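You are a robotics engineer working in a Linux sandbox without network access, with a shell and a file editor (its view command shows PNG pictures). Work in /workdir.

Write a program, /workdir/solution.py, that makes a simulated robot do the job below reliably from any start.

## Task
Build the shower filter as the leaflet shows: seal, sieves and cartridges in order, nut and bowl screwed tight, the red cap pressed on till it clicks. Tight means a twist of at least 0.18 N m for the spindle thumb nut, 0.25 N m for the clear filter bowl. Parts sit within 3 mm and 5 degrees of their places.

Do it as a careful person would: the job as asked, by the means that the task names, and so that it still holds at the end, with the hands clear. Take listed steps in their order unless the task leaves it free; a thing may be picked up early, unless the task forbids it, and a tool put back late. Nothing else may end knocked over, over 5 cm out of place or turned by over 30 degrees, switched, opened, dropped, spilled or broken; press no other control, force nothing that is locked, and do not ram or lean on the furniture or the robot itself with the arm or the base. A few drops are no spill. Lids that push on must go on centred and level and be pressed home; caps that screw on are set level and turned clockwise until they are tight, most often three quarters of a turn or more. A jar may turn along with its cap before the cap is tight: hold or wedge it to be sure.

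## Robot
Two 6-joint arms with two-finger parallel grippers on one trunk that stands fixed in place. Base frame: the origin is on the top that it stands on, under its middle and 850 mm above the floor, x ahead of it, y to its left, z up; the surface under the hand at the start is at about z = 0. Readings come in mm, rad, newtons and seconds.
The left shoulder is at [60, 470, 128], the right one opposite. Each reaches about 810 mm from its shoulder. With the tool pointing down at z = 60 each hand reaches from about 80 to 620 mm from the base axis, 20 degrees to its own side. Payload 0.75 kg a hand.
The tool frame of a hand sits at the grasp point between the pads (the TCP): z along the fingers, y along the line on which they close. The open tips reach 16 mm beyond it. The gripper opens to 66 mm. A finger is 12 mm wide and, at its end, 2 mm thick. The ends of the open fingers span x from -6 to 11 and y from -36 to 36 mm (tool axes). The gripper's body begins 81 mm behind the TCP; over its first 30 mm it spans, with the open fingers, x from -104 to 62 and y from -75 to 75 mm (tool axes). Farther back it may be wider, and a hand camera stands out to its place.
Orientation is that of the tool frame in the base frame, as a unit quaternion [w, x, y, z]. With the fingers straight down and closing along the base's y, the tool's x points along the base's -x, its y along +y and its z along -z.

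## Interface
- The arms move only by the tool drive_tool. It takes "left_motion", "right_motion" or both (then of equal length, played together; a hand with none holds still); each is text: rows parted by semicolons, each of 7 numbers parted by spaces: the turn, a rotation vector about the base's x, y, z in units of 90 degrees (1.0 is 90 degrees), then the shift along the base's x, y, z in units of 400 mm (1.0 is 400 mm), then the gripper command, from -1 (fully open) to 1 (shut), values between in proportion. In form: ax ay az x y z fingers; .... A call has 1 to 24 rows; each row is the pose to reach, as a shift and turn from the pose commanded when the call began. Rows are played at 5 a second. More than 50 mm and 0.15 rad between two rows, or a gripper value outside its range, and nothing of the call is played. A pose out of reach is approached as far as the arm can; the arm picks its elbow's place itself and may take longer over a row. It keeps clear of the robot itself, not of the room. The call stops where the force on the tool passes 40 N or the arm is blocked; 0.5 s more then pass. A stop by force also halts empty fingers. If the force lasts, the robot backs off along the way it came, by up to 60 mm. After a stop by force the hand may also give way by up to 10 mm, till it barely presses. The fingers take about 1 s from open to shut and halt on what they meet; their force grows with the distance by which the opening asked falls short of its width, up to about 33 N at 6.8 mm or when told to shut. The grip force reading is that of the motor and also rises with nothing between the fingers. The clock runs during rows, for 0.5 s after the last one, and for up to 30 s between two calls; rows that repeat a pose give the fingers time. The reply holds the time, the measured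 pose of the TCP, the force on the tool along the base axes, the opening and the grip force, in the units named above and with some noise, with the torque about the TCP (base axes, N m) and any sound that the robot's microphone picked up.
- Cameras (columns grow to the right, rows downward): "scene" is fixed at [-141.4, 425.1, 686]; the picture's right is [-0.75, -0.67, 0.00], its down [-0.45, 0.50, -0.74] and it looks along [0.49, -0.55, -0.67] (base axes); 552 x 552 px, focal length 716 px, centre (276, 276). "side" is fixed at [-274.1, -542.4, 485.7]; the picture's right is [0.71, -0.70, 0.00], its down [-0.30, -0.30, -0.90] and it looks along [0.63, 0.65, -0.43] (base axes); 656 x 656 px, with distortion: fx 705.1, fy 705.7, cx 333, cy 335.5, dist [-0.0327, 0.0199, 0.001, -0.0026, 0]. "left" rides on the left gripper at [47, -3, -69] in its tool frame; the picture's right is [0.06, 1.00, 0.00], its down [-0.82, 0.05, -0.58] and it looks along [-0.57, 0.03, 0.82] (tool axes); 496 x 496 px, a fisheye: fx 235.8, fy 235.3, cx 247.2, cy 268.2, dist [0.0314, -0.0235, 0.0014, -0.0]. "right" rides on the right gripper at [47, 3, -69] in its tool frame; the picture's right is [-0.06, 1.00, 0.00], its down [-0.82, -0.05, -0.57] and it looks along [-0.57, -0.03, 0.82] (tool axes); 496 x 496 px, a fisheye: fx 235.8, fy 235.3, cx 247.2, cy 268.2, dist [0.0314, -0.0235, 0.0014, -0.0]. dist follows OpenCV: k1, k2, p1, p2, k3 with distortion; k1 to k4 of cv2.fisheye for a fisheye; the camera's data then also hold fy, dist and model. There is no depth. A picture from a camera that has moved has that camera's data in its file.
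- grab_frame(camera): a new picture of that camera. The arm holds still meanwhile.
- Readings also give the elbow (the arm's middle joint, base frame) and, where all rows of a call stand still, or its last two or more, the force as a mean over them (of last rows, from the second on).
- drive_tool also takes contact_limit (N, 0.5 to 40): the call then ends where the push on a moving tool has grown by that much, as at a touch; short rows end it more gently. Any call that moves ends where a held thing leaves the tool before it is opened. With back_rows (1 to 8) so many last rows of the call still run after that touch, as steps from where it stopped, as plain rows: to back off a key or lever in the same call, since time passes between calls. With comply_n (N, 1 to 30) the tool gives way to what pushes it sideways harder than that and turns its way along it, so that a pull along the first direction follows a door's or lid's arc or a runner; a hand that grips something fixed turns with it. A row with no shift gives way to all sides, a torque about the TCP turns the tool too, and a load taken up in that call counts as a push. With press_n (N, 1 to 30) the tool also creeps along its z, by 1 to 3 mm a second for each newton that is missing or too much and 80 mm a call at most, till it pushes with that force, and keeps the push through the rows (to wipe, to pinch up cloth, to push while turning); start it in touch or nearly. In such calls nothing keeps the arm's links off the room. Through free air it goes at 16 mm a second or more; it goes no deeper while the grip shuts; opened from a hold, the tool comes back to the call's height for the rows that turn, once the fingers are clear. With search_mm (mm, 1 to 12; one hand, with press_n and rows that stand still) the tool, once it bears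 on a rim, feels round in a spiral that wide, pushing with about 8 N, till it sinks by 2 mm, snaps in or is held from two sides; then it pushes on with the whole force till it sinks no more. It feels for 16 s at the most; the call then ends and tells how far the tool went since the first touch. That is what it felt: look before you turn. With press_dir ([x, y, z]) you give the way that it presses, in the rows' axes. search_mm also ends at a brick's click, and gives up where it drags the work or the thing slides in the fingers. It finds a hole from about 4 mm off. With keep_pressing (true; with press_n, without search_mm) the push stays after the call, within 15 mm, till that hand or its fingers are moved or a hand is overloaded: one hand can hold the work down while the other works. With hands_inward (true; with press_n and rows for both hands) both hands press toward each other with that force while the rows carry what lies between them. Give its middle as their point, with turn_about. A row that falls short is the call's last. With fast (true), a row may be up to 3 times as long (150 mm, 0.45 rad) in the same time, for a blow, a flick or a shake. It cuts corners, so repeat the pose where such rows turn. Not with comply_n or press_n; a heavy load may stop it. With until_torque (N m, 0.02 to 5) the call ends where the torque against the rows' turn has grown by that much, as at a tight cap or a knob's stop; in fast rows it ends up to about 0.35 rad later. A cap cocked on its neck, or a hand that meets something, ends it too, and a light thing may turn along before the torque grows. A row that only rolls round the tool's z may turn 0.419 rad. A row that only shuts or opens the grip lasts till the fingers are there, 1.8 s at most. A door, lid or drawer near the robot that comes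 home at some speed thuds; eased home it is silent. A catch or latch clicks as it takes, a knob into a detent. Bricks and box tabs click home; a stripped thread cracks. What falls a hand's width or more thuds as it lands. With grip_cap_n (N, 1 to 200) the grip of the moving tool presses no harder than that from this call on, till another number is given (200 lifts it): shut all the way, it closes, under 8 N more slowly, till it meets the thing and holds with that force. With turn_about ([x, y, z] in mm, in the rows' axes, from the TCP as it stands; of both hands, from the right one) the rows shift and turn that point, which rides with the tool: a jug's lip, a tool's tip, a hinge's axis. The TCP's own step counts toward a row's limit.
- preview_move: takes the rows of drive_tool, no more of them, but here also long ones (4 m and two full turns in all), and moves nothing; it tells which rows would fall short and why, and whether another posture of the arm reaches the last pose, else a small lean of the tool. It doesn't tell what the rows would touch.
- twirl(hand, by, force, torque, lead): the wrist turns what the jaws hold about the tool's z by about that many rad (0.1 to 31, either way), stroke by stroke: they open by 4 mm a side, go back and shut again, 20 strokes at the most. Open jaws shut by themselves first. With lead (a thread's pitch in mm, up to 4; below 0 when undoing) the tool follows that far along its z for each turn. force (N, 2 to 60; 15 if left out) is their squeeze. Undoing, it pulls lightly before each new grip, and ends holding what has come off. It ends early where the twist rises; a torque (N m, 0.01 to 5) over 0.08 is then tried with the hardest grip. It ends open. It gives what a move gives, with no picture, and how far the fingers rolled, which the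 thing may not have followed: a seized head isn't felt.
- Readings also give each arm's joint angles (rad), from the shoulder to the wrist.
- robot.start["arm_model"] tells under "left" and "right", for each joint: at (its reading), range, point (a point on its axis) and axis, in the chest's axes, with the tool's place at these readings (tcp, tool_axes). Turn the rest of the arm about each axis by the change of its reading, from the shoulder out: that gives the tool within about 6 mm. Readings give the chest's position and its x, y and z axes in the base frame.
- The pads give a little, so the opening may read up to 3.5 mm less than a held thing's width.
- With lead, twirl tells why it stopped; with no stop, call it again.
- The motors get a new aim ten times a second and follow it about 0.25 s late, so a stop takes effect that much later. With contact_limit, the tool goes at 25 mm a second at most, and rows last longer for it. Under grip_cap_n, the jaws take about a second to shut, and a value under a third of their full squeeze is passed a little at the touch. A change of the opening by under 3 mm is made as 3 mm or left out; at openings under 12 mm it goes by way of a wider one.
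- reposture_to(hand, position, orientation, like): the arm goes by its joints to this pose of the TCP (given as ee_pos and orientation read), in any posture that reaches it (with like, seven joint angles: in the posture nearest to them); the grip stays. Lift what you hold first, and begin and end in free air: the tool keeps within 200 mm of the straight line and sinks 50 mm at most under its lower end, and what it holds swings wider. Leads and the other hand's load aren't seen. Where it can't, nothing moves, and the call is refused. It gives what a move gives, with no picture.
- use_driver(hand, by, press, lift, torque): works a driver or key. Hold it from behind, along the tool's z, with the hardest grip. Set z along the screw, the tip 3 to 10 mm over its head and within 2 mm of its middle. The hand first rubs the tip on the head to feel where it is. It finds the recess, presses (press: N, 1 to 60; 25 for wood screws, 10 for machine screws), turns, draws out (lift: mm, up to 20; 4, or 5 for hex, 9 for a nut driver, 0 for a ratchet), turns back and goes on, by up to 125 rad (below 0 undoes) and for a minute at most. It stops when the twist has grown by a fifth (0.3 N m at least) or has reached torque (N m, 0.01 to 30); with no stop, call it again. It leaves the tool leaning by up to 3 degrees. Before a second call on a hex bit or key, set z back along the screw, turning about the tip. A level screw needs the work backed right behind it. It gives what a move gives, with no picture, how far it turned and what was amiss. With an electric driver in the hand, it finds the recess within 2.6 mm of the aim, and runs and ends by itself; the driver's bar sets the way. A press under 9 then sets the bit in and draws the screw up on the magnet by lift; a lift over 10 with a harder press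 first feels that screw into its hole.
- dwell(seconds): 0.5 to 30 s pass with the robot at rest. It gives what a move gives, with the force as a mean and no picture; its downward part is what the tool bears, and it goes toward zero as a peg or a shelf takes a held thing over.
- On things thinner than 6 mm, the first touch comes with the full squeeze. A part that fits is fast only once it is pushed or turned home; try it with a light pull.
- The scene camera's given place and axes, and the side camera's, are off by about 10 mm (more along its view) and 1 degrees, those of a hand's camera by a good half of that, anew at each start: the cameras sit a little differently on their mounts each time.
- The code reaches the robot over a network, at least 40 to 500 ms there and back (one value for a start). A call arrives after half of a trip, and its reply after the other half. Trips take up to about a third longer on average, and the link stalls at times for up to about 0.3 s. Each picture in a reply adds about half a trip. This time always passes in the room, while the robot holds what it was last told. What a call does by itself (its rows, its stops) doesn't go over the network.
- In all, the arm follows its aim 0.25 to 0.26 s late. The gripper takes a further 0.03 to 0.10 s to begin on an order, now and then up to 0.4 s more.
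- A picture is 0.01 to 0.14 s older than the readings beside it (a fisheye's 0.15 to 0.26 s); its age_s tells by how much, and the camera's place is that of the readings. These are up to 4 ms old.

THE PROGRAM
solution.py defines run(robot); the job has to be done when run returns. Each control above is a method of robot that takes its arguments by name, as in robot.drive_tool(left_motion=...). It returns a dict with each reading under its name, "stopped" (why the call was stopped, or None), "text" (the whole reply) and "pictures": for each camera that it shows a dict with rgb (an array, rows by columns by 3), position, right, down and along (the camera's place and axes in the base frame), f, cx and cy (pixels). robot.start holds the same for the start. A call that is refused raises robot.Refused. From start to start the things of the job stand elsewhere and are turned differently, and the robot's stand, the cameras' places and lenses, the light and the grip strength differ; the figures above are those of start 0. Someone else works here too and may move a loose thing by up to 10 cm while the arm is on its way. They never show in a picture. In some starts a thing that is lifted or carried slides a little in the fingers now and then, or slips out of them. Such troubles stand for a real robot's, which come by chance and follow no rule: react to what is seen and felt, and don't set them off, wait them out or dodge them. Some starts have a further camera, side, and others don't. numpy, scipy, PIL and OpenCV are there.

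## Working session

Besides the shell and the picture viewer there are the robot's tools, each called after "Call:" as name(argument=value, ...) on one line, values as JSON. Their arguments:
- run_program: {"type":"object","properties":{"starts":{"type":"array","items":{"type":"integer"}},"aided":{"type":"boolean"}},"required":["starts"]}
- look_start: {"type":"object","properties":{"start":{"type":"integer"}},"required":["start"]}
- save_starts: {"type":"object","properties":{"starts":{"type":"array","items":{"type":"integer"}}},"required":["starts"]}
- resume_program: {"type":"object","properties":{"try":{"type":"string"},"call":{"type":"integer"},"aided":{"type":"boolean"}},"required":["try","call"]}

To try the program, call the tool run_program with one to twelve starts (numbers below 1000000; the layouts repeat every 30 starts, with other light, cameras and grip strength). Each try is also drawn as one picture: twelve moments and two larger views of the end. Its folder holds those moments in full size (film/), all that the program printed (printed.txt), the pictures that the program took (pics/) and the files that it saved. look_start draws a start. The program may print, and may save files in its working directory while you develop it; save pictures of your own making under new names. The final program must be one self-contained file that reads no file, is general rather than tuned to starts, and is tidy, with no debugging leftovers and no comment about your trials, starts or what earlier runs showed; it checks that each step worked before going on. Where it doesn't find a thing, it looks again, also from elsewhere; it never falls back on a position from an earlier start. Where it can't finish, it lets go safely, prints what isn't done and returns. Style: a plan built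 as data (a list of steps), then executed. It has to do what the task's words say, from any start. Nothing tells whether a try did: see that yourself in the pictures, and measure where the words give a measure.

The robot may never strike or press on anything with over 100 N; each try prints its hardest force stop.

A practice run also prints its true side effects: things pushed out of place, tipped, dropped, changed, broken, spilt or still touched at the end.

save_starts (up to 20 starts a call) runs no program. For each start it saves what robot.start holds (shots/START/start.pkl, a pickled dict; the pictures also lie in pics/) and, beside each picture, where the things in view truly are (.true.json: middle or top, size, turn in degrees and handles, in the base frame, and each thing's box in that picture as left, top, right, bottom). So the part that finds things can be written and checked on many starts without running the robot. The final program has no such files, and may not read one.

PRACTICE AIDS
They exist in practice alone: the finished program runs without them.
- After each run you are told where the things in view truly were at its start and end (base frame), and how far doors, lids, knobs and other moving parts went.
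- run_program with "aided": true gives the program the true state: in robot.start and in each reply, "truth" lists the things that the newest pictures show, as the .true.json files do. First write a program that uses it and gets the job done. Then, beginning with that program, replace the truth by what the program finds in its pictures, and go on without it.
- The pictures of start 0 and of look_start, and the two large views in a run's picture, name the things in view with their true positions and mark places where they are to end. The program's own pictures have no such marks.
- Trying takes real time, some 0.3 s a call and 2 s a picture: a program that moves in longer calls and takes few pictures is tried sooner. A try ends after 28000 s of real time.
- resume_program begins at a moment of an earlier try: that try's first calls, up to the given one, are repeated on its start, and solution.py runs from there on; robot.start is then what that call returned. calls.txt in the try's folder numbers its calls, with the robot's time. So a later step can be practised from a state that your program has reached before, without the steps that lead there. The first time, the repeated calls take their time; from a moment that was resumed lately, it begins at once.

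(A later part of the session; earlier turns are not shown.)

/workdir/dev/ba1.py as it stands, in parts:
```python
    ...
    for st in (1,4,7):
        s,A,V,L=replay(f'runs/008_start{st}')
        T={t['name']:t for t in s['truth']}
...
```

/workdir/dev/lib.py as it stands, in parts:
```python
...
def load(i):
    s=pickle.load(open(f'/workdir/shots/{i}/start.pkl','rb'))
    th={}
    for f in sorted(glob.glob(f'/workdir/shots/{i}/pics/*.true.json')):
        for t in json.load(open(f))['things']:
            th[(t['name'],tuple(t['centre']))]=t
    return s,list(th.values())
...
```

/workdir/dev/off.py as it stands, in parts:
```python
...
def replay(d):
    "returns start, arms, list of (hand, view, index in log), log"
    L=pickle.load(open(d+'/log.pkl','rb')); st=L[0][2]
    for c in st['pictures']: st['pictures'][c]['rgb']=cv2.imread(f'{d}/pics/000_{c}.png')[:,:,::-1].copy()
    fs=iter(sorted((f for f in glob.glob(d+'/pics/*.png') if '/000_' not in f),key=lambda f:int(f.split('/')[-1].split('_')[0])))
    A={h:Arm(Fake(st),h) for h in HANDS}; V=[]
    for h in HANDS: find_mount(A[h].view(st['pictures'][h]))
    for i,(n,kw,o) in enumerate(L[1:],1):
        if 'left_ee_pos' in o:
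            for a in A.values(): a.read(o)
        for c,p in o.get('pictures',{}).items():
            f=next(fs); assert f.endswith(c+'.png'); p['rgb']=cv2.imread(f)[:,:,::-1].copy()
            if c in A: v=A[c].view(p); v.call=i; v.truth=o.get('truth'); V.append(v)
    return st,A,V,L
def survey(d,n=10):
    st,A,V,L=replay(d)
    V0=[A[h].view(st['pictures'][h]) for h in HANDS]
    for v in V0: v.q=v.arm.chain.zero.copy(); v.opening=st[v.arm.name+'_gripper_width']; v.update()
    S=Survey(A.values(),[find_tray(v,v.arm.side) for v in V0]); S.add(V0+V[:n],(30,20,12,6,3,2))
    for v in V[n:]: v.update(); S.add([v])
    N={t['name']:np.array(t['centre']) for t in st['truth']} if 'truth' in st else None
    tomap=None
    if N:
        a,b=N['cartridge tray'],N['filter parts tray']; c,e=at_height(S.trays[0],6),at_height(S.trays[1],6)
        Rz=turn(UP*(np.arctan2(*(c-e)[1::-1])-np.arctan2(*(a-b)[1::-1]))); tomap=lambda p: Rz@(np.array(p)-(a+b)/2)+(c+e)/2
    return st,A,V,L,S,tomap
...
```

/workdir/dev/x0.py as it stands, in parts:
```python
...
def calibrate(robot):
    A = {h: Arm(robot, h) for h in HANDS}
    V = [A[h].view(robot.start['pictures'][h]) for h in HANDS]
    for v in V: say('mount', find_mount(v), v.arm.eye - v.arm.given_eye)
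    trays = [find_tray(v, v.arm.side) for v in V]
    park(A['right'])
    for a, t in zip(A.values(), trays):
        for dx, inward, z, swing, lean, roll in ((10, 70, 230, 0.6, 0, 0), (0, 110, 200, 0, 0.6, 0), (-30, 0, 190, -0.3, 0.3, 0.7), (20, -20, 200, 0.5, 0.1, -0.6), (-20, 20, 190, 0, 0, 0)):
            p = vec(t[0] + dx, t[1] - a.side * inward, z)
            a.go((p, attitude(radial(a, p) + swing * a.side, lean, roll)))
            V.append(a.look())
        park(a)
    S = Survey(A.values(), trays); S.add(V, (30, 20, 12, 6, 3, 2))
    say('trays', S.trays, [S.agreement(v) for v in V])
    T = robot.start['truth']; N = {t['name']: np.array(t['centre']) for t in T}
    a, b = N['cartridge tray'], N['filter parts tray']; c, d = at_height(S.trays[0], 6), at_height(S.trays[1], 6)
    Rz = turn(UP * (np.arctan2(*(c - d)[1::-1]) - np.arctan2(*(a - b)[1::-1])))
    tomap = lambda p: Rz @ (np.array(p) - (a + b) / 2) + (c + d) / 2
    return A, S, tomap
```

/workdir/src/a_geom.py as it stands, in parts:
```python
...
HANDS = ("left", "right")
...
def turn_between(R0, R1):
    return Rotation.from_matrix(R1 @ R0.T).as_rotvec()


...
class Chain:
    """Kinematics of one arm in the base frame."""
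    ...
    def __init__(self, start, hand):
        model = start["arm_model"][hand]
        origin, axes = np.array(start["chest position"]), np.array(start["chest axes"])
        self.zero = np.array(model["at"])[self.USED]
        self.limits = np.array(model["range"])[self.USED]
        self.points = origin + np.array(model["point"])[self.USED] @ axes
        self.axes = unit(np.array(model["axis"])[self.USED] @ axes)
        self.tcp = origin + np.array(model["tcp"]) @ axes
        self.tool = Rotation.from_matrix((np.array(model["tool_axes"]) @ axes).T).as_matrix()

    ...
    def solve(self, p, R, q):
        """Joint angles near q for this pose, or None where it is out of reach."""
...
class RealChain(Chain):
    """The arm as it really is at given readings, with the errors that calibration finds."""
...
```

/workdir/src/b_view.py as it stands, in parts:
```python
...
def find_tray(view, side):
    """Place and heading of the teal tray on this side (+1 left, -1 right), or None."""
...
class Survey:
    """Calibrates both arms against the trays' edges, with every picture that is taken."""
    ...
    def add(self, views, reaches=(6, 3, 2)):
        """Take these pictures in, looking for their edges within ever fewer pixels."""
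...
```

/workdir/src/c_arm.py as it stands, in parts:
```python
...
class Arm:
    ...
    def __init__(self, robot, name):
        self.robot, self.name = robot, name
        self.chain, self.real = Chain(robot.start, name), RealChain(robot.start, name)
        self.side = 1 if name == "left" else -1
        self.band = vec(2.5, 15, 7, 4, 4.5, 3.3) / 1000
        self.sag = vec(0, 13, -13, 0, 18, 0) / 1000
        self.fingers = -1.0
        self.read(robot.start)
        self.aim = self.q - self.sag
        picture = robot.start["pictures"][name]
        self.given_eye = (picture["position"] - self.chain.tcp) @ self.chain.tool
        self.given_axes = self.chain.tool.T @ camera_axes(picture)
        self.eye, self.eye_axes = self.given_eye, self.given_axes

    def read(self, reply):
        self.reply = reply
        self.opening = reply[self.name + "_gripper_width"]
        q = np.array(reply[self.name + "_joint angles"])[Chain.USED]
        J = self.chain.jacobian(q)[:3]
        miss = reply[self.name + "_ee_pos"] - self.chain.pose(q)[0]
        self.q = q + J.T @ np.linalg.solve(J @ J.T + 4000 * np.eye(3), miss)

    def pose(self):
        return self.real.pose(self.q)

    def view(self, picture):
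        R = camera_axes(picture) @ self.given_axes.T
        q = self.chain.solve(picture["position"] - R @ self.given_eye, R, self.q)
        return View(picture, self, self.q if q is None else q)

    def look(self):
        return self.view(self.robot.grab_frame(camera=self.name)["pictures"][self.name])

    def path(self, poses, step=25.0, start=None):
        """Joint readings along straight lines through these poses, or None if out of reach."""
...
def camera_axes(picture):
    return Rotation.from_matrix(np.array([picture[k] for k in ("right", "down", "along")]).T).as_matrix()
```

```bash
cd /workdir && cut -c1-170 runs/011_start3/out.txt
```

```text
mount 0.9838709677419355 [-1.1 -0.5  1.5]
mount 0.967741935483871 [6.8 0.5 3.5]
trays [[ 305.6  159.3    1.6]
 [ 305.2 -256.6    1.6]] [176, 161, 190, 130, 227, 124, 166, 200, 138, 218, 159, 120]
found seal ring [ 1.1 -0.4 -0. ] 0.94375
  30 pre [-0.6 -0.4  8.4] F [-0.4  0.5  2. ] M [-7.  0. -6.] w 65.9 0.0 None []
  31 down [-1.  -1.4  0.9] F [0.8 0.6 2.3] M [-9. -1. -8.] w 65.9 0.1 None []
  32 shut [-1.  -1.2 -0.4] F [0.5 0.4 3.4] M [-7.  0. -1.] w 41.0 7.1 None []
  34 lifted [ 2.2  1.5 60.3] F [-0.1  1.  -4.4] M [2. 3. 2.] w 0.7 0.1 None []
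   truth seal ring [268.0, -298.0, 14.0] [55.0, 55.0, 5.0] [11.0, 16.0] yaw -91.0 tilt 0
  in hand [ 6.5  0.8 16.6] change [0.3 0.8 0.1] [-1.9 -0.2  1.4] 0.2
  head moved [ 1.4  0.4 -0.2] 0.65
  in hand [ 6.9  0.7 15.9] change [ 0.3 -0.  -0.6] [-0.8 -1.2  0.6] 0.2
  off [-3.   1.   8.5] tilt [ 1.4 -0.3 57.3] slack [ 0.2  0.3 -0.4]
  head moved [-0.1  0.1 -0.1] 0.66
  in hand [ 6.7  1.6 15.2] change [-0.1  0.9 -0.7] [ 1.  -0.6 -0.8] 0.19
  off [1.  1.  2.6] tilt [-0.9 -1.3 57.3] slack [ 0.2  0.3 -0.2]
  head moved [ 0.3 -0.5 -0.2] 0.62
  in hand [ 6.3  0.6 14.4] change [-0.4 -1.  -0.8] [ 1.3  0.6 -0.9] 0.15
  off [-0.  -0.2  0.8] tilt [-1.4 -0.4 57.3] slack [ 0.2  0.1 -0. ]
  58 z=125 [ 2.9  4.4 22.5] F [-0.3 -0.5 23. ] M [-13.   0.  -4.] w 0.7 0.1 None []
  59 z=100 [ 4.4  8.9 48.1] F [ 0.3  0.8 -1. ] M [ 9. -4.  9.] w 0.7 0.0 stopped in row 8 (right hand): the force on the tool passed its limit at 40 N (the readings are f
  60 z=75 [ 7.6 11.  65.2] F [-1.2 -2.   4.3] M [6. 6. 9.] w 0.0 22.7 stopped in row 16 (right hand): the force on the tool passed its limit at 44 N (the readings are fro
  61 z=55 [ 9.6 14.3 81. ] F [0.6 0.7 0.5] M [7. 1. 6.] w 0.0 22.2 stopped in row 16 (right hand): the force on the tool passed its limit at 41 N (the readings are from a
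   truth filter head [280.0, -62.0, 71.0] [100.0, 62.0, 142.0] [0.0, 142.0] yaw -94.0 tilt 0
   truth seal ring [268.0, -298.0, 14.0] [55.0, 55.0, 5.0] [11.0, 16.0] yaw -91.0 tilt 0
  64 z=48 [10.8 15.3 86.9] F [ 1.6 -0.1  0.3] M [8. 5. 5.] w 0.0 21.9 stopped in row 15 (right hand): the force on the tool passed its limit at 43 N (the readings are fro
  65 z=44 [11.6 16.2 90.5] F [0.6 0.2 0.4] M [13.  2.  4.] w 0.0 22.1 stopped in row 14 (right hand): the force on the tool passed its limit at 46 N (the readings are fro
  66 z=40 [11.9 16.3 94.4] F [0.1 0.9 0.3] M [8. 5. 3.] w 0.0 21.9 stopped in row 13 (right hand): the force on the tool passed its limit at 43 N (the readings are from a
  67 z=36 [12.  16.7 98.1] F [0.9 0.8 1. ] M [9. 3. 6.] w 0.0 22.0 stopped in row 13 (right hand): the force on the tool passed its limit at 42 N (the readings are from a
  68 z=33 [ 12.7  16.8 100.9] F [ 0.6 -0.1 -0.2] M [11.  6.  6.] w 0.0 22.6 stopped in row 16 (right hand): the force on the tool passed its limit at 43 N (the readings a
   truth filter head [280.0, -62.0, 71.0] [100.0, 62.0, 142.0] [0.0, 142.0] yaw -93.0 tilt 0
   truth seal ring [268.0, -298.0, 14.0] [55.0, 55.0, 5.0] [11.0, 16.0] yaw -91.0 tilt 0
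  71 open [295.5 -49.4 149. ] F [ 0.4 -0.5  0.9] M [9. 7. 6.] w 65.9 0.1 None []
   truth filter head [280.0, -62.0, 71.0] [100.0, 62.0, 142.0] [0.0, 142.0] yaw -93.0 tilt 0
   truth seal ring [268.0, -298.0, 14.0] [55.0, 55.0, 5.0] [11.0, 16.0] yaw -91.0 tilt 0
found sieve disc [ 0.9 -0.7  0.6] 0.8796296296296297
  82 pre [-0.3  0.2  8.4] F [ 0.  -0.5  1.8] M [14. 14. -2.] w 47.9 0.1 None []
  83 down [-0.5  0.4  0.1] F [-1.   0.6  2.9] M [ 9.  8. -1.] w 47.9 0.1 None []
  84 shut [0.1 0.4 0.3] F [0.3 0.7 4.9] M [4. 9. 1.] w 35.3 10.7 None []
  86 lifted [-2.  -1.8 59.3] F [ 0.  -1.4 -2.8] M [ -8. -11.  -1.] w 35.3 10.1 None []
   truth sieve disc [336.0, 187.0, 67.0] [36.0, 36.0, 8.0] [63.0, 71.0] yaw -90.0 tilt 0
   truth sieve disc2 [337.0, 130.0, 8.0] [36.0, 36.0, 8.0] [4.0, 12.0] yaw -90.0 tilt 0
  in hand [ 9.2 -0.8 17.6] change [ 0.5 -0.8 -0.5] [ 0.2 -0.5 -0.1] 0.84
  head moved [ 2.   1.7 -0.4] 0.48
  in hand [ 8.7 -0.8 18.6] change [-0.5  0.   0.9] [ 0.8 -0.4 -0.6] 0.68
  off [ 1.  -2.5  5. ] tilt [-0.9  0.7 57.3] slack [ 0.6  0.4 -0. ]
  head moved [-0.3  0.2 -0.2] 0.47
  in hand [ 8.8 -0.8 18.3] change [ 0.1 -0.  -0.3] [ 0.2 -0.2 -0.1] 0.67
  off [ 2.7 -0.5  0.4] tilt [-0.4  0.2 57.3] slack [ 0.4  0.1 -0.2]
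  head moved [-0.4  0.1 -0.2] 0.5
  in hand [ 9.  -0.8 17.9] change [ 0.2  0.  -0.4] [-0.2 -0.   0.1] 0.69
  off [ 2.   0.4 -1.9] tilt [ 0.3 -0.2 57.3] slack [ 0.3 -0.  -0.2]
  head moved [-0.1  0.  -0.3] 0.48
  in hand [ 8.5 -0.8 16.5] change [-0.5 -0.  -1.4] [ 0.7  1.1 -0.4] 0.6
  off [0.8 1.5 1.6] tilt [ 0.5  1.  57.3] slack [ 0.2  0.2 -0.1]
  117 z=141 [ 0.7 -0.2  1.9] F [-0.4  1.8  1.1] M [ 8.  9. -3.] w 35.3 10.7 None []
  118 z=136 [ 0.4 -0.2 -0.8] F [-0.1 -0.3  2.6] M [13.  1.  0.] w 35.3 11.0 None []
  119 z=128 [-0.  -0.3  2. ] F [ 0.2 -0.2  1.7] M [18.  6. -1.] w 35.3 9.7 None []
   truth filter head [280.0, -62.0, 71.0] [100.0, 62.0, 142.0] [0.0, 142.0] yaw -93.0 tilt 0
   truth sieve disc [280.0, -62.0, 133.0] [36.0, 36.0, 8.0] [128.0, 138.0] yaw -114.0 tilt 3
   truth sieve disc2 [337.0, 130.0, 8.0] [36.0, 36.0, 8.0] [4.0, 12.0] yaw -90.0 tilt 0
  122 z=103 [-0.4  0.1  0.2] F [-0.1 -1.5  2.5] M [13.  5. -5.] w 35.3 10.8 None []
  123 z=78 [-0.3  0.4  2.1] F [ 1.6 -2.3  2.2] M [ 9.  3. -1.] w 35.3 10.2 None []
  124 z=52 [-0.4  0.8  0.7] F [ 1.1 -2.5  2.2] M [ 8.  4. -1.] w 35.3 10.3 None []
  125 z=46 [-0.4  0.9 -0.6] F [ 0.1 -1.4  4.5] M [14.  3.  0.] w 35.3 10.5 None []
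   truth filter head [280.0, -61.0, 71.0] [100.0, 62.0, 142.0] [0.0, 142.0] yaw -93.0 tilt 0
   truth sieve disc [279.0, -60.0, 49.0] [36.0, 36.0, 8.0] [44.0, 54.0] yaw -114.0 tilt 2
   truth sieve disc2 [337.0, 130.0, 8.0] [36.0, 36.0, 8.0] [4.0, 12.0] yaw -90.0 tilt 0
  127 open [284.  -59.   63.8] F [ 0.4 -1.  -0.3] M [ 5. -5.  2.] w 48.2 0.0 None []
   truth filter head [280.0, -61.0, 71.0] [100.0, 62.0, 142.0] [0.0, 142.0] yaw -93.0 tilt 0
   truth seal ring [268.0, -298.0, 14.0] [55.0, 55.0, 5.0] [11.0, 16.0] yaw -91.0 tilt 0
   truth sieve disc [279.0, -60.0, 48.0] [36.0, 36.0, 8.0] [44.0, 52.0] yaw -114.0 tilt 0
   truth sieve disc2 [337.0, 130.0, 8.0] [36.0, 36.0, 8.0] [4.0, 12.0] yaw -90.0 tilt 0
found white floss cartridge [0.2 0.1 0.1] 0.7672413793103449
  133 pre [-0.  -0.5  7.3] F [ 0.5 -1.1  3.2] M [15.  5.  0.] w 48.2 0.0 None []
  134 down [-0.3  0.1  0.6] F [ 1.1 -0.1  3.5] M [14.  8. -1.] w 48.2 0.1 None []
  135 shut [ 0.6  0.6 -0.2] F [-2.3  1.9  4.9] M [-11.  -8.   1.] w 33.8 10.6 None []
  137 lifted [-0.8 -1.2 60.1] F [ 0.1 -0.3 -4.3] M [-8. -9.  2.] w 33.8 10.4 None []
   truth white floss cartridge [265.0, 97.0, 75.0] [36.0, 36.0, 22.0] [64.0, 86.0] yaw -89.0 tilt 0
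  in hand [ 8.  -1.  17.6] change [-0.4 -1.  -0.2] [ 0.7  0.6 -0.5] 0.63
  head moved [-0.5  1.6  0.5] 0.5
  in hand [ 8.  -0.6 17.7] change [-0.   0.3  0.1] [-0.  -1.9  0. ] 0.49
  off [ 3.  -1.3  9.7] tilt [-1.8 -0.5 57.3] slack [ 0.3  0.3 -0.1]
  head moved [-0.2  0.1  0.1] 0.44
  in hand [ 8.  -0.8 17.4] change [ 0.  -0.2 -0.2] [ 0.2  0.6 -0.1] 0.56
  off [ 2.1  0.4 -0.3] tilt [ 0.6  0.6 57.3] slack [ 0.3 -0.   0. ]
  head moved [-0.  -0.   0.3] 0.47
  in hand [ 8.1 -0.8 17.2] change [ 0.1 -0.  -0.3] [-0.1 -0.   0.1] 0.52
  off [ 2.3  1.1 -2.8] tilt [-0.1  0.  57.3] slack [ 0.2 -0.  -0. ]
  head moved [-0.1  0.   0.3] 0.47
  in hand [ 8.  -0.9 17.3] change [-0.1 -0.   0.2] [-0.   0.3 -0. ] 0.58
  off [ 2.4  0.3 -0.4] tilt [ 0.2  0.  57.3] slack [ 0.2  0.1 -0.1]
  165 z=141 [2.3 0.  1. ] F [ 1.4 -3.2  5.1] M [6. 4. 0.] w 33.8 9.6 None []
  166 z=136 [-0.6  0.3 -1. ] F [ 1.1 -3.1  2.7] M [9. 2. 1.] w 32.8 10.3 None []
  167 z=128 [0.1 0.1 2.6] F [ 1.1 -1.8  2.8] M [11.  5.  2.] w 32.8 10.6 None []
   truth filter head [279.0, -60.0, 71.0] [100.0, 62.0, 142.0] [0.0, 142.0] yaw -94.0 tilt 0
   truth white floss cartridge [280.0, -60.0, 142.0] [36.0, 36.0, 22.0] [128.0, 155.0] yaw -90.0 tilt 7
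  170 z=106 [ 0.3 -0.1  1.3] F [ 0.4 -0.6  3. ] M [13.  4.  1.] w 32.8 10.6 None []
  171 z=83 [ 0.1 -0.  -0.4] F [ 0.4 -2.5  3.1] M [9. 5. 2.] w 32.8 10.8 None []
  172 z=60 [-0.3  1.6 -0.4] F [ 0. -3.  2.] M [10.  5. -1.] w 32.8 10.7 None []
  173 z=54 [-0.5  0.1 -1.2] F [-1.7  3.5  0.7] M [11.  5. -2.] w 32.8 10.4 None []
   truth filter head [279.0, -59.0, 71.0] [100.0, 62.0, 142.0] [0.0, 142.0] yaw -94.0 tilt 0
   truth white floss cartridge [279.0, -60.0, 64.0] [36.0, 36.0, 22.0] [52.0, 76.0] yaw -90.0 tilt 3
  175 open [283.3 -56.9  72.1] F [-1.5  0.7 -0.2] M [-6. -3. -1.] w 47.9 0.1 None []
   truth filter head [279.0, -59.0, 71.0] [100.0, 62.0, 142.0] [0.0, 142.0] yaw -94.0 tilt 0
   truth seal ring [268.0, -298.0, 14.0] [55.0, 55.0, 5.0] [11.0, 16.0] yaw -91.0 tilt 0
   truth white floss cartridge [279.0, -59.0, 63.0] [36.0, 36.0, 22.0] [52.0, 74.0] yaw -89.0 tilt 0
```

View /workdir/runs/011_start3/film.png

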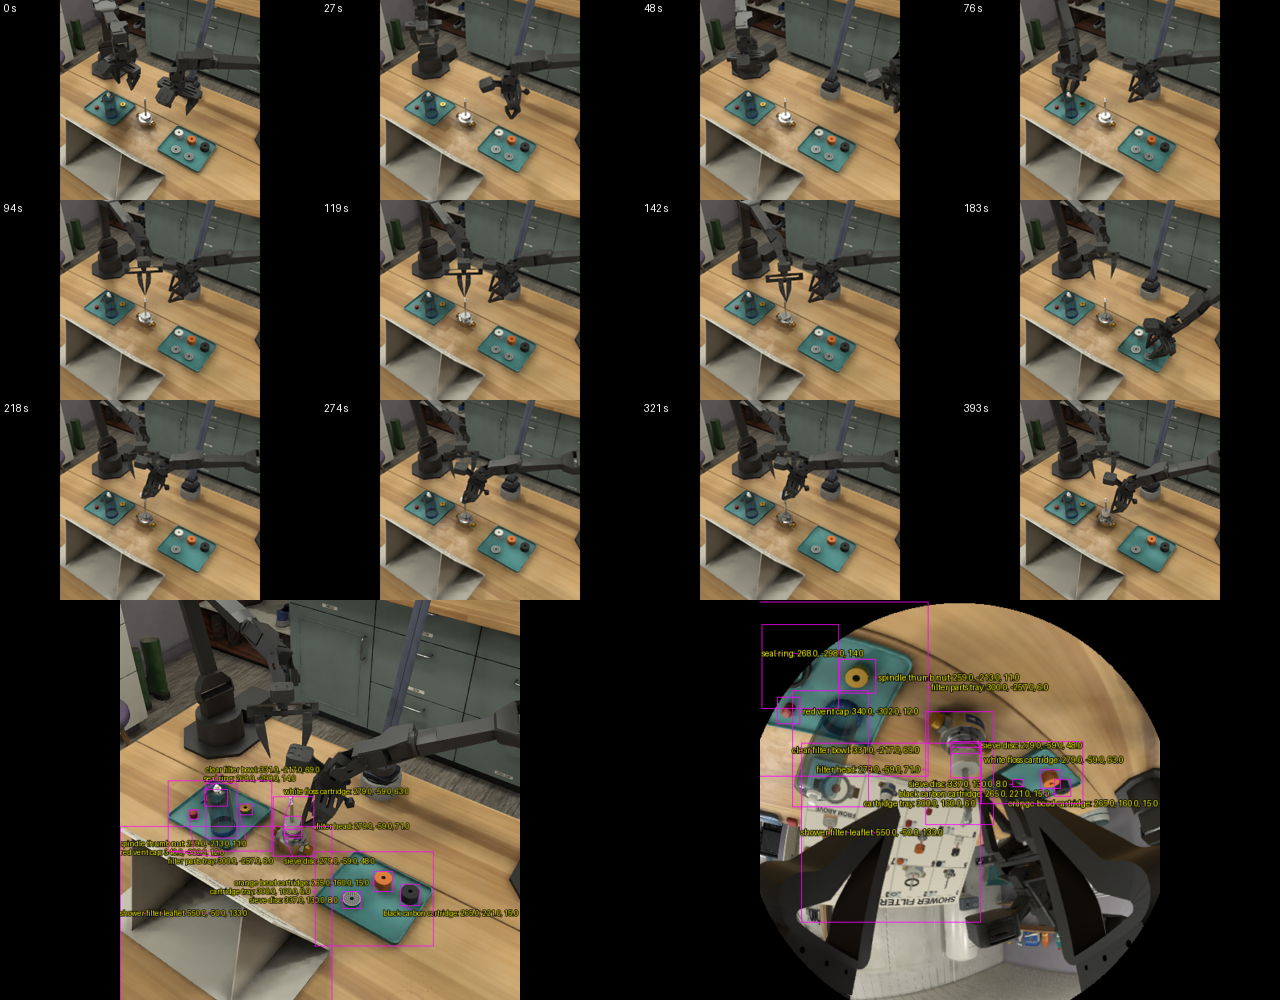

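```bash
cd /workdir && cat > /tmp/t.py <<'E'
import sys,time; sys.path.insert(0,'/workdir/dev')
from off import *
L=pickle.load(open('runs/011_start3/log.pkl','rb'))
np.set_printoptions(precision=1)
q0=None
for i in range(139,166):
    n,kw,o=L[i]
    if n!='drive_tool': print(i,n); continue
    q=np.array(o['left_joint angles'])[Chain.USED]*1000; q0=q if q0 is None else q0
    rows=np.array([[float(x) for x in r.split()] for r in kw['left_motion'].split(';')])
    print(i,o['left_ee_pos'],q-np.array(L[162][2]['left_joint angles'])[Chain.USED]*1000,rows[0,3:6]*400,rows[-1,3:6]*400)
print(L[32][2]['text'][:300]); print(L[33][2]['text'][:300]);print(L[33][2]['right_gripper_width'])
E
python3 /tmp/t.py
```

```text
139 [283.7, -55.9, 175.6] [  9.  -3. -29. -19.  28.   7.] [-1.2 -0.3 23.8] [  14.4 -160.8   83.3]
140 [285.4, -55.8, 172.7] [  7.   4. -29. -19.  26.  10.] [ 6.6  5.4 26.2] [ 1.1  2.4 -7.8]
141 [286.5, -54.8, 170.4] [  7.   4. -24. -28.  22.   9.] [ 5.1  3.8 33.8] [-0.4  0.7 -0.2]
142 [285.8, -54.6, 170.0] [  5.   4. -24. -16.  24.   0.] [ 4.   2.8 36.1] [-1.5 -0.3  2.1]
143 [283.6, -56.6, 175.8] [ 14.  -3. -26. -35.  21.  21.] [ 4.7  2.6 36.5] [-0.8 -0.5  2.5]
144 [285.1, -55.3, 174.8] [  7.  -3. -26. -23.  24.   5.] [ 6.9  4.6 30.7] [ 1.4  1.6 -3.3]
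145 grab_frame
146 grab_frame
147 [284.1, -53.3, 162.2] [ -3.  -1.  14.  23. -14. -11.] [ 7.3  7.3 18.5] [ -1.6   1.6 -10.2]
148 [284.6, -53.7, 164.8] [ -7.  -1.   6.  28.  -7. -23.] [11.   4.7 35.7] [ 0.4 -0.2  2.3]
149 grab_frame
150 grab_frame
151 [283.5, -53.9, 165.2] [ 2.  0. -1.  5.  3.  0.] [10.4  5.  33. ] [-0.3  0.1 -0.5]
152 [285.3, -52.9, 162.6] [ 0.  0.  7.  0. -5. -2.] [11.6  5.2 32.6] [ 0.9  0.3 -0.9]
153 [283.7, -53.0, 162.9] [ -2.   0.   9.  16.  -2. -16.] [ 9.8  4.2 35.2] [-0.9 -0.8  1.7]
154 [284.2, -54.5, 166.8] [ 4.  0. -5. -2.  3.  3.] [11.4  4.2 34.9] [ 0.7 -0.7  1.4]
155 [284.8, -53.2, 162.2] [  0.   0.  11.   3. -11.  -2.] [10.9  5.8 31. ] [ 0.2  0.9 -2.4]
156 grab_frame
157 grab_frame
158 [284.6, -54.8, 166.9] [ 2.  0. -3.  3.  0. -5.] [10.5  4.2 35.4] [-0.2 -0.7  1.9]
159 [285.5, -53.0, 163.7] [ -3.   0.   4.  14.  -2. -18.] [10.6  5.8 30.7] [-0.   0.9 -2.7]
160 [283.3, -53.8, 163.4] [ 2. -1.  9.  3. -9.  2.] [ 9.7  4.  33.9] [-1.  -0.9  0.4]
161 [283.7, -54.5, 165.2] [ 0. -1.  4. 10. -5. -5.] [11.9  4.8 34.2] [ 1.3 -0.1  0.7]
162 [284.8, -53.8, 164.9] [0. 0. 0. 0. 0. 0.] [11.5  5.5 32.4] [ 0.8  0.6 -1.1]
163 grab_frame
164 grab_frame
165 [284.8, -54.1, 161.3] [  4.   2.  13.  -5. -16.   3.] [-0.1  0.4 -2.3] [-1.3  0.3 -4.6]
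t: 73.2
left_ee_pos: [226.6, 29.7, 169.5]
left_orientation: [0.247, 0.479, 0.831, -0.139]
left_contact_force: [0.2, 1.0, -0.7]
left_mean force: [-0.25, 1.31, 0.54]
left_moment: [0.03, 0.04, 0.01]
left_gripper_width: 65.9
left_grip_force: 0.1
left_joint angles: [1.262, 0.059, 0.0, 1.805, -0.185, 0.72
t: 75.5
left_ee_pos: [226.4, 29.6, 169.3]
left_orientation: [0.247, 0.479, 0.831, -0.139]
left_contact_force: [-0.6, 0.8, 0.1]
left_mean force: [-0.6, 1.1, 0.15]
left_moment: [0.05, 0.03, 0.01]
left_gripper_width: 65.9
left_grip_force: 0.1
left_joint angles: [1.262, 0.059, 0.0, 1.805, -0.185, 0.724,
27.4
```

```bash
cd /workdir && cat > /tmp/t.py <<'E'
import sys,time; sys.path.insert(0,'/workdir/dev')
from off import *
st,A,V,L,S,tomap=survey('runs/011_start3')
a=A['left']; np.set_printoptions(precision=1)
print(a.real.errors[:6]*1000)
for i in range(151,167):
    n,kw,o=L[i]
    if n!='drive_tool':
        v=[v for v in V if v.call==i][0]
        if v.arm is a: print(i,'view',v.tcp,v.q*1000,a.chain.pose(v.q)[0])
        continue
    a.read(o); print(i,o['left_ee_pos'],a.pose()[0],a.q*1000,np.array(o['left_joint angles'])[Chain.USED]*1000-a.q*1000)
E
python3 /tmp/t.py
```

```text
[-0.8  2.9 -5.7 -7.5 -8.8 20.5]
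151 [283.5, -53.9, 165.2] [284.7 -56.6 166. ] [1158.9  380.  1361.1   33.   834.8  -33. ] [ 0.1  0.  -1.1  0.  -0.8 -0. ]
152 [285.3, -52.9, 162.6] [286.5 -55.6 163.4] [1156.7  380.7 1368.7   27.9  826.3  -35. ] [ 0.3 -0.7 -0.7  0.1 -0.3 -0. ]
153 [283.7, -53.0, 162.9] [284.9 -55.6 163.7] [1155.2  379.5 1369.4   44.1  828.7  -49. ] [-0.2  0.5  0.6 -0.1  0.3  0. ]
154 [284.2, -54.5, 166.8] [285.3 -57.2 167.6] [1160.1  379.9 1357.2   25.8  834.9  -30. ] [ 0.9  0.1 -1.2  0.2 -0.9 -0. ]
155 [284.8, -53.2, 162.2] [286.  -55.9 163. ] [1157.   379.8 1372.6   31.   820.5  -35. ] [ 0.   0.2 -0.6  0.  -0.5 -0. ]
156 view [287.9 -55.5 162.1] [1152.7  380.8 1374.7   35.9  816.2  -44.4] [286.5 -52.8 161.3]
158 [284.6, -54.8, 166.9] [285.7 -57.5 167.7] [1158.4  379.8 1358.2   30.8  831.2  -38. ] [ 0.6  0.2 -0.2  0.2 -0.2 -0. ]
159 [285.5, -53.0, 163.7] [286.7 -55.6 164.5] [1152.9  380.5 1365.7   41.7  829.4  -51. ] [ 1.1 -0.5 -0.7  0.3 -0.4 -0. ]
160 [283.3, -53.8, 163.4] [284.5 -56.5 164.2] [1159.7  378.5 1370.9   31.2  822.8  -31. ] [-0.7  0.5 -0.9 -0.2 -0.8 -0. ]
161 [283.7, -54.5, 165.2] [284.9 -57.1 166. ] [1157.8  379.  1365.    38.2  826.   -38. ] [-0.8  0.   0.  -0.2 -0.   0. ]
162 [284.8, -53.8, 164.9] [286.  -56.5 165.7] [1158.   380.6 1361.9   28.3  831.5  -33. ] [-1.  -0.6 -0.9 -0.3 -0.5  0. ]
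163 view [287.9 -56.1 164.7] [1153.8  382.6 1362.1   33.4  828.9  -40.2] [286.5 -53.6 164. ]
165 [284.8, -54.1, 161.3] [285.9 -56.8 162.1] [1159.8  381.8 1373.6   22.7  814.8  -30. ] [ 1.2  0.2  0.4  0.3  0.2 -0. ]
166 [281.8, -53.8, 154.3] [283.  -56.5 155.1] [1162.6  382.6 1395.4   30.2  794.1  -24. ] [-0.6 -0.6 -0.4 -0.2 -0.1  0. ]
```

```bash
cd /workdir && cat > /tmp/t.py <<'E'
import sys,time; sys.path.insert(0,'/workdir/dev')
from off import *
st,A,V,L=replay('runs/011_start3')
np.set_printoptions(precision=1)
for v in V[10:]:
    a=v.arm; j=max(k for k in range(v.call) if 'left_ee_pos' in L[k][2]); o=L[j][2]; a.read(o)
    m=max(k for k in range(v.call) if a.name+'_motion' in L[k][1])
    nx=[k for k in range(v.call,len(L)) if 'left_ee_pos' in L[k][2]]
    s=''
    if nx and a.name+'_motion' not in L[nx[0]][1]: s=str(np.array(L[nx[0]][2][a.name+'_ee_pos'])-o[a.name+'_ee_pos'])
    print(v.call,a.name[0],j-m,a.chain.pose(v.q)[0]-o[a.name+'_ee_pos'],(v.q-a.q)*1000,s, L[v.call][2]['pictures'][a.name].get('age_s'))
print([(i,L[i][2].get('t')) for i in range(160,168)])
E
python3 /tmp/t.py; sed -n 160,168p runs/011_start3/calls.txt
```

```text
27 r 0 [-0.2 -0.1  0.2] [ 0.4 -1.  -0.4  3.   2.  -2.3]  0.172
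35 r 0 [ 0.1 -0.   0.5] [ 0.5 -0.8 -1.2  0.6  2.5 -3.1]  0.169
42 r 0 [-0.2  0.2 -0.3] [ 0.6  1.4 -1.3  0.9  1.6  0.3]  0.164
43 l 16 [ 1.8  0.6 -0.4] [-5.7 -0.7  2.9  5.  -5.5 -7.1] [0. 0. 0.] 0.177
49 r 0 [-0.1  0.2 -0.1] [ 0.9  1.2 -1.6 -0.6  2.1  1.1]  0.176
50 l 23 [ 1.8  0.5 -0.5] [-5.1 -0.3  2.6  3.4 -5.1 -6.2] [ 0.   0.  -0.1] 0.166
56 r 0 [-0.   0.2  0.2] [ 0.4  0.6 -1.5  0.2  1.4  0.6]  0.175
57 l 30 [ 1.8  0.5 -0.5] [-5.2 -0.2  2.6  3.7 -5.1 -6.4] [0. 0. 0.] 0.191
62 r 0 [-0.3  0.2  0.4] [ 1.4  0.  -1.8  0.1  3.4  0.4]  0.153
63 l 36 [ 1.7  0.5 -0.4] [-5.2 -0.3  2.4  3.8 -4.8 -6.6] [0. 0. 0.] 0.189
69 r 0 [-0.2  0.3  0.2] [ 1.1  0.6 -2.   2.1  2.5 -2.5]  0.155
70 l 43 [ 1.7  0.5 -0.5] [-5.2 -0.2  2.6  3.9 -5.  -6.8] [0. 0. 0.] 0.168
73 r 0 [-0.3 -0.2  0.4] [ 0.9 -1.  -0.4  0.8  2.3 -0.4]  0.166
76 l 0 [ 0.7  0.5 -1.4] [ -4.1   4.    0.9  14.   -4.  -16.2]  0.167
87 l 0 [ 1.4  0.2 -0.2] [ -4.9   2.7  -1.8  12.5  -1.9 -13.4]  0.191
94 l 0 [ 1.6  0.4 -0.6] [-4.1  0.3  2.2  4.8 -3.8 -6.2]  0.186
95 r 19 [-0.1  0.4  0.3] [ 1.5  1.5 -2.4 -1.   2.6  0. ] [0.  0.  0.2] 0.168
101 l 0 [ 1.6  0.4 -0.8] [-3.8  1.   1.7  3.8 -3.7 -4.8]  0.168
102 r 26 [-0.   0.5  0.4] [ 0.9  1.4 -2.7 -0.6  1.8 -0.8] [0.1 0.5 0.5] 0.166
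108 l 0 [ 1.9  0.3 -0.9] [-4.2  1.7  0.7  4.1 -3.2 -6.2]  0.17
109 r 33 [0.  0.4 0.5] [ 0.5  1.6 -3.5  0.7  3.2  0.4] [0. 0. 0.] 0.178
115 l 0 [ 1.9  0.2 -0.7] [-4.1  1.8 -0.1  3.6 -2.7 -6.3]  0.165
116 r 40 [-0.1  0.4  0.5] [ 0.9  1.7 -3.6  0.6  3.7 -0.1] [0. 0. 0.] 0.183
120 l 0 [ 1.7  0.3 -0.9] [-4.2  1.5  0.8  5.3 -3.  -6.8]  0.194
121 r 45 [-0.1  0.4  0.4] [ 0.8  1.7 -3.6  0.8  3.8 -0.3] [0. 0. 0.] 0.168
126 r 51 [-0.1  0.4  0.5] [ 0.9  1.6 -3.8  0.7  4.  -0.1] [0. 0. 0.] 0.182
129 l 0 [ 1.7  0.5 -0.4] [-4.6  0.7  1.1  6.4 -2.9 -7.2]  0.173
131 l 0 [ 1.3  0.4 -0.8] [ -5.3   2.4   0.6  15.5  -3.5 -18.1]  0.187
138 l 0 [ 1.6  0.4 -0.7] [ -5.8   2.6  -0.3  12.5  -2.7 -15.6]  0.181
145 l 0 [ 1.7  0.1 -0.5] [-4.3  1.8 -0.6  6.  -2.1 -6.6]  0.182
146 r 70 [-0.1  0.4  0.4] [ 0.6  1.4 -3.   1.   2.5 -0.7] [0. 0. 0.] 0.16
149 l 0 [ 1.8  0.6 -0.8] [-4.4  0.3  2.7  4.9 -4.2 -4.9]  0.164
150 r 74 [-0.1  0.4  0.4] [ 0.6  1.4 -3.   1.   2.5 -0.8] [0. 0. 0.] 0.163
156 l 0 [ 1.7  0.4 -0.9] [-4.3  0.9  2.1  4.9 -4.3 -9.4]  0.177
157 r 81 [-0.1  0.3  0.4] [ 0.5  1.  -2.7  1.1  2.5  0.9] [0. 0. 0.] 0.158
163 l 0 [ 1.7  0.2 -0.9] [-4.2  2.   0.2  5.2 -2.6 -7.2]  0.189
164 r 88 [-0.1  0.3  0.4] [ 0.6  1.1 -2.7  1.1  2.5  0.7] [0. 0. 0.] 0.167
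168 l 0 [ 1.6  0.7 -0.7] [-4.3  0.1  2.5  5.3 -2.9 -5.8]  0.178
169 r 93 [-0.1  0.3  0.4] [ 0.6  1.1 -2.7  1.2  2.5  0.7] [0. 0. 0.] 0.176
174 r 99 [-0.1  0.3  0.4] [ 0.6  1.1 -2.8  1.1  2.6  0.6] [0. 0. 0.] 0.151
177 l 0 [ 1.5  0.7 -0.6] [-4.3  0.4  2.1  6.  -3.3 -6.9]  0.191
[(160, 361.9), (161, 364.7), (162, 367.4), (163, None), (164, None), (165, 370.9), (166, 372.7), (167, 374.4)]
160 361.9 s drive_tool
161 364.7 s drive_tool
162 367.4 s drive_tool
163 367.9 s grab_frame
164 368.7 s grab_frame
165 370.9 s drive_tool
166 372.7 s drive_tool
167 374.4 s drive_tool
168 374.9 s grab_frame
```

```bash
cd /workdir && cat > /tmp/t.py <<'E'
import sys,time; sys.path.insert(0,'/workdir/dev')
from off import *
st,A,V,L=replay('runs/011_start3')
np.set_printoptions(precision=1)
Q=lambda q: Rotation.from_quat(np.roll(q,-1)).as_matrix()
for h in HANDS:
  a=A[h]; print(h,a.given_eye,a.chain.tcp-st[h+'_ee_pos'],turn_between(a.chain.tool,Q(st[h+'_orientation']))*1000, a.chain.zero*1000-np.array(st[h+'_joint angles'])[Chain.USED]*1000)
  for j,p in [(0,st['pictures'][h])]+[(max(k for k in range(v.call) if 'left_ee_pos' in L[k][2]),L[v.call][2]['pictures'][h]) for v in V if v.arm is a][::3]:
    o=L[j][2]; R=Q(o[h+'_orientation']); q=np.array(o[h+'_joint angles'])[Chain.USED]; pc,Rc=a.chain.pose(q)
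    print(j,(p['position']-o[h+'_ee_pos'])@R,turn_between(a.given_axes,R.T@camera_axes(p))*1000,'fk',pc-o[h+'_ee_pos'],turn_between(Rc,R)@R*1000)
print(st['arm_model']['left'])
E
python3 /tmp/t.py
```

```text
left [ 45.7  -3.6 -68.7] [0.1 0.1 0. ] [-1.   0.6 -0.9] [ 0.3 -0.7 -0.2 -1.1  0.7 -1.3]
0 [ 45.6  -3.5 -68.7] [-1.  -0.5 -0.9] fk [ 0.2 -0.1 -0.4] [ 0.5 -0.5  2.4]
2 [ 45.2  -3.1 -68.9] [ 1.6 -0.5 -0.1] fk [ 0.1 -0.5  0.2] [-1.5  0.8 -0.8]
9 [ 45.9  -4.  -68.7] [-0.6  1.5 -0.5] fk [0.2 0.1 0.3] [-0.4 -0.3  0.9]
48 [ 45.6  -1.7 -68.1] [0.8 0.7 0.3] fk [ 0.2 -0.4  0.3] [-0.3 -1.3 -0.6]
68 [ 45.7  -1.8 -68. ] [ 1.2 -1.5 -1.3] fk [ 0.2 -0.4  0.5] [-0.5  1.6  1.3]
93 [ 45.8  -1.7 -68.1] [ 2.7  1.  -0.3] fk [ 0.2 -0.5  0.3] [-1.4 -0.7 -0.2]
114 [ 45.7  -1.6 -67.8] [ 1.7 -0.8 -0.7] fk [ 0.4 -0.3 -0.3] [-0.9  0.2  1.5]
130 [ 45.9  -2.1 -67.9] [ 2.   1.4 -0.8] fk [ 0.3 -0.5  0.1] [-0.6 -1.1 -0.2]
148 [ 46.   -1.7 -68. ] [ 1.   0.3 -0.7] fk [ 0.8 -0.  -0.1] [ 0.9 -1.  -0.8]
167 [ 46.3  -1.7 -68.1] [ 2.5 -0.9 -0.4] fk [ 0.5 -0.1  0.3] [-0.5  1.7 -0.8]
right [ 47.8   2.8 -68.6] [-0.1  0.  -0.1] [-0.6 -0.  -0.6] [-0.9  0.   1.1 -0.2 -0.2 -0.5]
0 [ 47.9   2.8 -68.5] [-0.6 -0.  -0.7] fk [-0.4  0.4  0.2] [1.4 0.4 1.1]
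14 [ 47.9   3.  -68.7] [ 0.7 -1.6  1.3] fk [-0.2 -0.   0.4] [-1.1  1.7 -0.4]
20 [ 47.6   2.9 -68.5] [-1.  -1.5 -0.2] fk [-0.  -0.3  0.2] [ 1.4  1.1 -1. ]
34 [ 47.5   2.9 -68.9] [ 1.  -0.7  1.5] fk [-0.2  0.1 -0. ] [ 0.4  0.3 -3.3]
55 [ 47.6   3.  -68.7] [-0.2  0.2 -0.1] fk [ 0.7 -0.3  0.1] [-0.6  0.4 -0.2]
72 [ 47.7   2.9 -69.1] [ 1.8  0.8 -1.1] fk [ 0.5 -0.4  0.3] [-2.4 -0.2  0.5]
107 [ 47.4   3.1 -68.7] [-0.3 -1.2  1.2] fk [ 0.1 -0.2 -0.1] [ 0.6  1.8 -0.3]
125 [ 47.4   3.2 -68.9] [-0.3 -0.5  1.3] fk [ 0.  -0.2 -0.2] [ 1.1  1.3 -0.9]
155 [ 47.5   3.1 -68.8] [-0.5 -0.2  0.5] fk [ 0.  -0.6 -0.3] [-0.4 -0.1  1.1]
173 [ 47.5   3.1 -68.8] [-0.4 -0.1  0.2] fk [ 0.  -0.6 -0.3] [-0.4 -0.1  1.1]
{'at': [0.90129, 0.27733, 0.0, 1.20375, 0.00087, 1.67272, 0.89972], 'range': [[-3.05433, 3.05433], [-1.81514, 1.22173], [0.0, 0.0], [0.03491, 3.10669], [-3.05433, 3.05433], [-1.8326, 2.19911], [-3.05433, 3.05433]], 'point': [[60.0, 470.0, -48.0], [60.0, 470.0, 0.0], [60.0, 470.0, 0.0], [146.5, 360.7, 272.3], [270.1, 204.5, 290.2], [331.9, 126.4, 299.2], [331.0, 127.3, 194.4]], 'axis': [[0.0, 0.0, -1.0], [0.7842, 0.6205, 0.0], [0.0, 0.0, 0.0], [0.7842, 0.6205, 0.0], [-0.618, 0.781, -0.0896], [0.7842, 0.6205, -0.0009], [0.0082, -0.009, 0.9999]], 'slides': [False, False, False, False, False, False, False], 'tcp': [330.3, 128.2, 99.4], 'tool_axes': [[-1.0, 0.0009, 0.0075], [0.0009, 1.0, 0.009], [-0.0074, 0.009, -0.9999]]}
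```

```bash
cd /workdir && cat > /tmp/t.py <<'E'
import sys,time; sys.path.insert(0,'/workdir/dev')
from off import *
np.set_printoptions(precision=1)
Q=lambda q: Rotation.from_quat(np.roll(q,-1)).as_matrix()
for d in ('runs/011_start3','runs/010_start3','runs/009_start0','runs/009_start7','runs/008_start1','runs/008_start4'):
 L=pickle.load(open(d+'/log.pkl','rb'))
 for h in HANDS:
  o=None; out=[]
  for i,(n,kw,r) in enumerate(L):
    if 'left_ee_pos' in r: o=r
    if h in r.get('pictures',{}):
        p=r['pictures'][h]; R=Q(o[h+'_orientation']); out.append(np.r_[i,(p['position']-o[h+'_ee_pos'])@R,o[h+'_ee_pos'],R[:,0]*10])
  out=np.array(out); print(d,h,out[0,1:4],out[:,1:4].std(0),np.ptp(out[:,1:4],axis=0))
  if h=='left' and 'start3' in d: print(out[:12])
E
python3 /tmp/t.py
```

```text
runs/011_start3 left [ 45.6  -3.5 -68.7] [0.3 0.6 0.3] [1.7 2.8 1.4]
[[  0.   45.6  -3.5 -68.7 330.3 127.9 227.4 -10.    0.    0.1]
 [  3.   45.2  -3.1 -68.9 307.5  99.2 228.3  -9.3   3.7   0. ]
 [  5.   45.9  -2.  -68.  298.5  58.8 198.5  -4.1   7.2  -5.6]
 [  7.   46.9  -1.2 -68.3 269.8 169.7 192.7   3.9   8.9  -2.3]
 [ 10.   45.9  -4.  -68.7 317.6 186.7 200.3  -9.6  -2.7  -0.9]
 [ 12.   45.6  -2.1 -68.8 277.3 147.4 190.4  -5.6   8.3   0. ]
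 [ 43.   45.6  -1.8 -68.1 226.7  29.9 169.4  -4.2   7.3  -5.4]
 [ 50.   45.6  -1.7 -68.1 226.7  30.  169.3  -4.2   7.3  -5.4]
 [ 57.   45.6  -1.7 -68.1 226.7  30.  169.2  -4.2   7.3  -5.4]
 [ 63.   45.7  -1.8 -68.  226.7  30.  169.1  -4.2   7.3  -5.4]
 [ 70.   45.7  -1.8 -68.  226.7  30.  169.1  -4.2   7.3  -5.4]
 [ 76.   46.4  -2.6 -67.5 333.5 195.2  67.   -5.9   5.9  -5.5]]
runs/011_start3 right [ 47.9   2.8 -68.5] [0.2 0.1 0.2] [0.7 0.5 0.8]
runs/010_start3 left [ 45.6  -3.5 -68.7] [0.5 0.8 0.4] [1.7 2.8 1.1]
[[  0.   45.6  -3.5 -68.7 330.3 127.9 227.4 -10.    0.    0.1]
 [  3.   45.2  -3.1 -68.9 307.5  99.2 228.3  -9.3   3.7   0. ]
 [  5.   45.9  -1.8 -67.9 298.5  58.8 198.5  -4.1   7.2  -5.6]
 [  7.   46.9  -1.3 -68.2 269.3 170.9 192.5   3.9   8.9  -2.3]
 [ 10.   45.7  -4.1 -68.8 317.8 186.  200.3  -9.6  -2.7  -0.8]
 [ 12.   45.4  -2.6 -68.8 277.6 147.1 191.   -5.6   8.3  -0. ]
 [ 26.   45.7  -1.9 -68.2 337.9 135.8  84.6  -3.2   7.7  -5.4]
 [ 28.   46.   -2.1 -67.8 339.2 130.7  60.   -3.1   7.7  -5.5]
 [ 30.   45.8  -1.8 -68.  269.6  98.1  86.1  -3.    7.8  -5.5]
 [ 32.   45.8  -2.  -67.8 267.5 101.9  62.4  -3.1   7.7  -5.6]
 [ 34.   46.2  -2.  -67.9 268.6 220.8  91.2  -3.    7.7  -5.6]
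 [ 36.   46.6  -2.2 -68.3 266.  223.2  58.3  -3.2   7.7  -5.6]]
runs/010_start3 right [ 47.9   2.8 -68.5] [0.2 0.2 0.3] [0.8 0.6 1. ]
runs/009_start0 left [ 46.4  -4.6 -68.8] [0.4 0.8 0.5] [1.5 3.1 1.2]
runs/009_start0 right [ 47.6   3.3 -68.6] [0.3 0.2 0.2] [1.2 0.7 0.8]
runs/009_start7 left [ 48.3  -2.3 -68.3] [0.5 0.7 0.2] [2.3 2.  0.9]
runs/009_start7 right [ 46.4   3.4 -68.4] [0.2 0.3 0.2] [0.6 1.1 0.7]
runs/008_start1 left [ 45.9  -3.3 -68.4] [0.2 0.5 0.3] [1.  2.2 1.3]
runs/008_start1 right [ 47.3   2.7 -68.2] [0.2 0.2 0.2] [0.8 1.  0.6]
runs/008_start4 left [ 48.   -2.7 -68.4] [0.2 0.4 0.3] [1.  1.6 1.1]
runs/008_start4 right [ 46.6   2.9 -68.3] [0.2 0.3 0.2] [1.2 1.1 0.8]
```

```bash
cd /workdir && python3 - <<'E'
c=open('src/c_arm.py').read()
c=c.replace('''        R = camera_axes(picture) @ self.given_axes.T
        q = self.chain.solve(picture["position"] - R @ self.given_eye, R, self.q)
''','''        R = camera_axes(picture) @ self.given_axes.T
        q = self.chain.solve(np.array(self.reply[self.name + "_ee_pos"]), R, self.q)
''')
c=c.replace('''        self.given_eye = (picture["position"] - self.chain.tcp) @ self.chain.tool
        self.given_axes = self.chain.tool.T @ camera_axes(picture)
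        self.eye, self.eye_axes = self.given_eye, self.given_axes
''','''        self.eye = (picture["position"] - self.chain.tcp) @ self.chain.tool
        self.eye_axes = self.given_axes = self.chain.tool.T @ camera_axes(picture)
''')
c=c.replace('''    def look(self):
''','''    def look(self):
        self.read(self.robot.dwell(seconds=0.5))
''')
open('src/c_arm.py','w').write(c)
x=open('dev/x0.py').read().replace(", v.arm.eye - v.arm.given_eye",", v.arm.eye"); open('dev/x0.py','w').write(x)
E
cat > /tmp/t.py <<'E'
import sys,time; sys.path.insert(0,'/workdir/dev')
from off import *
for st in (1,4,7):
    s,A,V,L=replay(f'runs/008_start{st}')
    T={t['name']:t for t in s['truth']}
    for a in A.values(): a.read(s)
    tr=[find_tray(A[h].view(s['pictures'][h]),A[h].side) for h in HANDS]
    S=Survey(A.values(),tr); t=time.time(); S.add(V,(30,20,12,6,3,2)); 
    print(st,(S.trays*[1,1,57.3]).ravel(),[(T[k]['centre'][:2],T[k]['yaw']) for k in ('cartridge tray','filter parts tray')])
    for h in HANDS: print(h,np.std([v.slack for v in S.views if v.arm.name==h],0)*[1,1,1,57,57,57],(A[h].real.errors/RealChain.SPREAD).round(1))
E
python3 /tmp/t.py
```

```text
1 [ 301.41  170.51   91.38  309.14 -259.27   90.71] [([298.0, 170.0], -89.0), ([300.0, -260.0], -90.0)]
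left [0.16 0.21 0.24 0.05 0.03 0.03] [-1.9 -0.1  1.4  1.  -0.1  0.3 -0.   0.5  0.  -0.   0.1 -0.1  0.9 -0.1 -0.2 -0.7 -1.1 -0.3  0.2 -0.6  0.8  0.3 -0. ]
right [0.24 0.28 0.21 0.04 0.02 0.04] [ 2.4  0.1 -0.5 -1.3 -1.3 -0.2  0.1  0.4 -0.2  0.1  0.1  0.2 -0.9  0.1 -0.6  0.   0.2 -0.2 -0.1 -1.2 -1.  -0.6 -0. ]
4 [ 245.59  162.35   90.32  243.49 -243.55   89.62] [([250.0, 160.0], -90.0), ([246.0, -246.0], -91.0)]
left [0.2  0.2  0.17 0.05 0.04 0.03] [-0.9 -0.7  0.5  0.3  0.6 -0.3 -0.   0.3  0.1 -0.   0.  -0.3  0.   0.6 -0.1  0.2 -0.3 -0.2  0.2 -0.1  1.5 -0.2  0. ]
right [0.15 0.28 0.17 0.04 0.02 0.04] [-0.7  0.9  0.1  1.2 -0.  -0.6 -0.2  0.3  0.   0.1  0.1  0.2 -0.  -0.6  0.   1.2 -0.4 -0.   0.3 -0.7 -0.6 -0.2 -0.1]
7 [ 206.49  161.93   90.04  206.76 -258.85   90.06] [([200.0, 160.0], -90.0), ([200.0, -260.0], -90.0)]
left [0.19 0.19 0.17 0.04 0.03 0.05] [ 1.7 -0.5 -0.  -1.6 -0.7 -0.8 -0.4  0.5  0.1 -0.1  0.1 -0.2 -0.2 -0.7 -0.3  0.8  0.  -0.2  0.3 -0.4  1.7  0.2  0.1]
right [0.13 0.22 0.13 0.04 0.02 0.04] [ 0.9  0.6 -1.1 -0.7 -0.4 -0.   0.1  0.4  0.2  0.1  0.4  0.1  0.2  0.7 -0.6  0.3  0.3  0.1  0.2 -1.3 -0.5 -0.7 -0. ]
```

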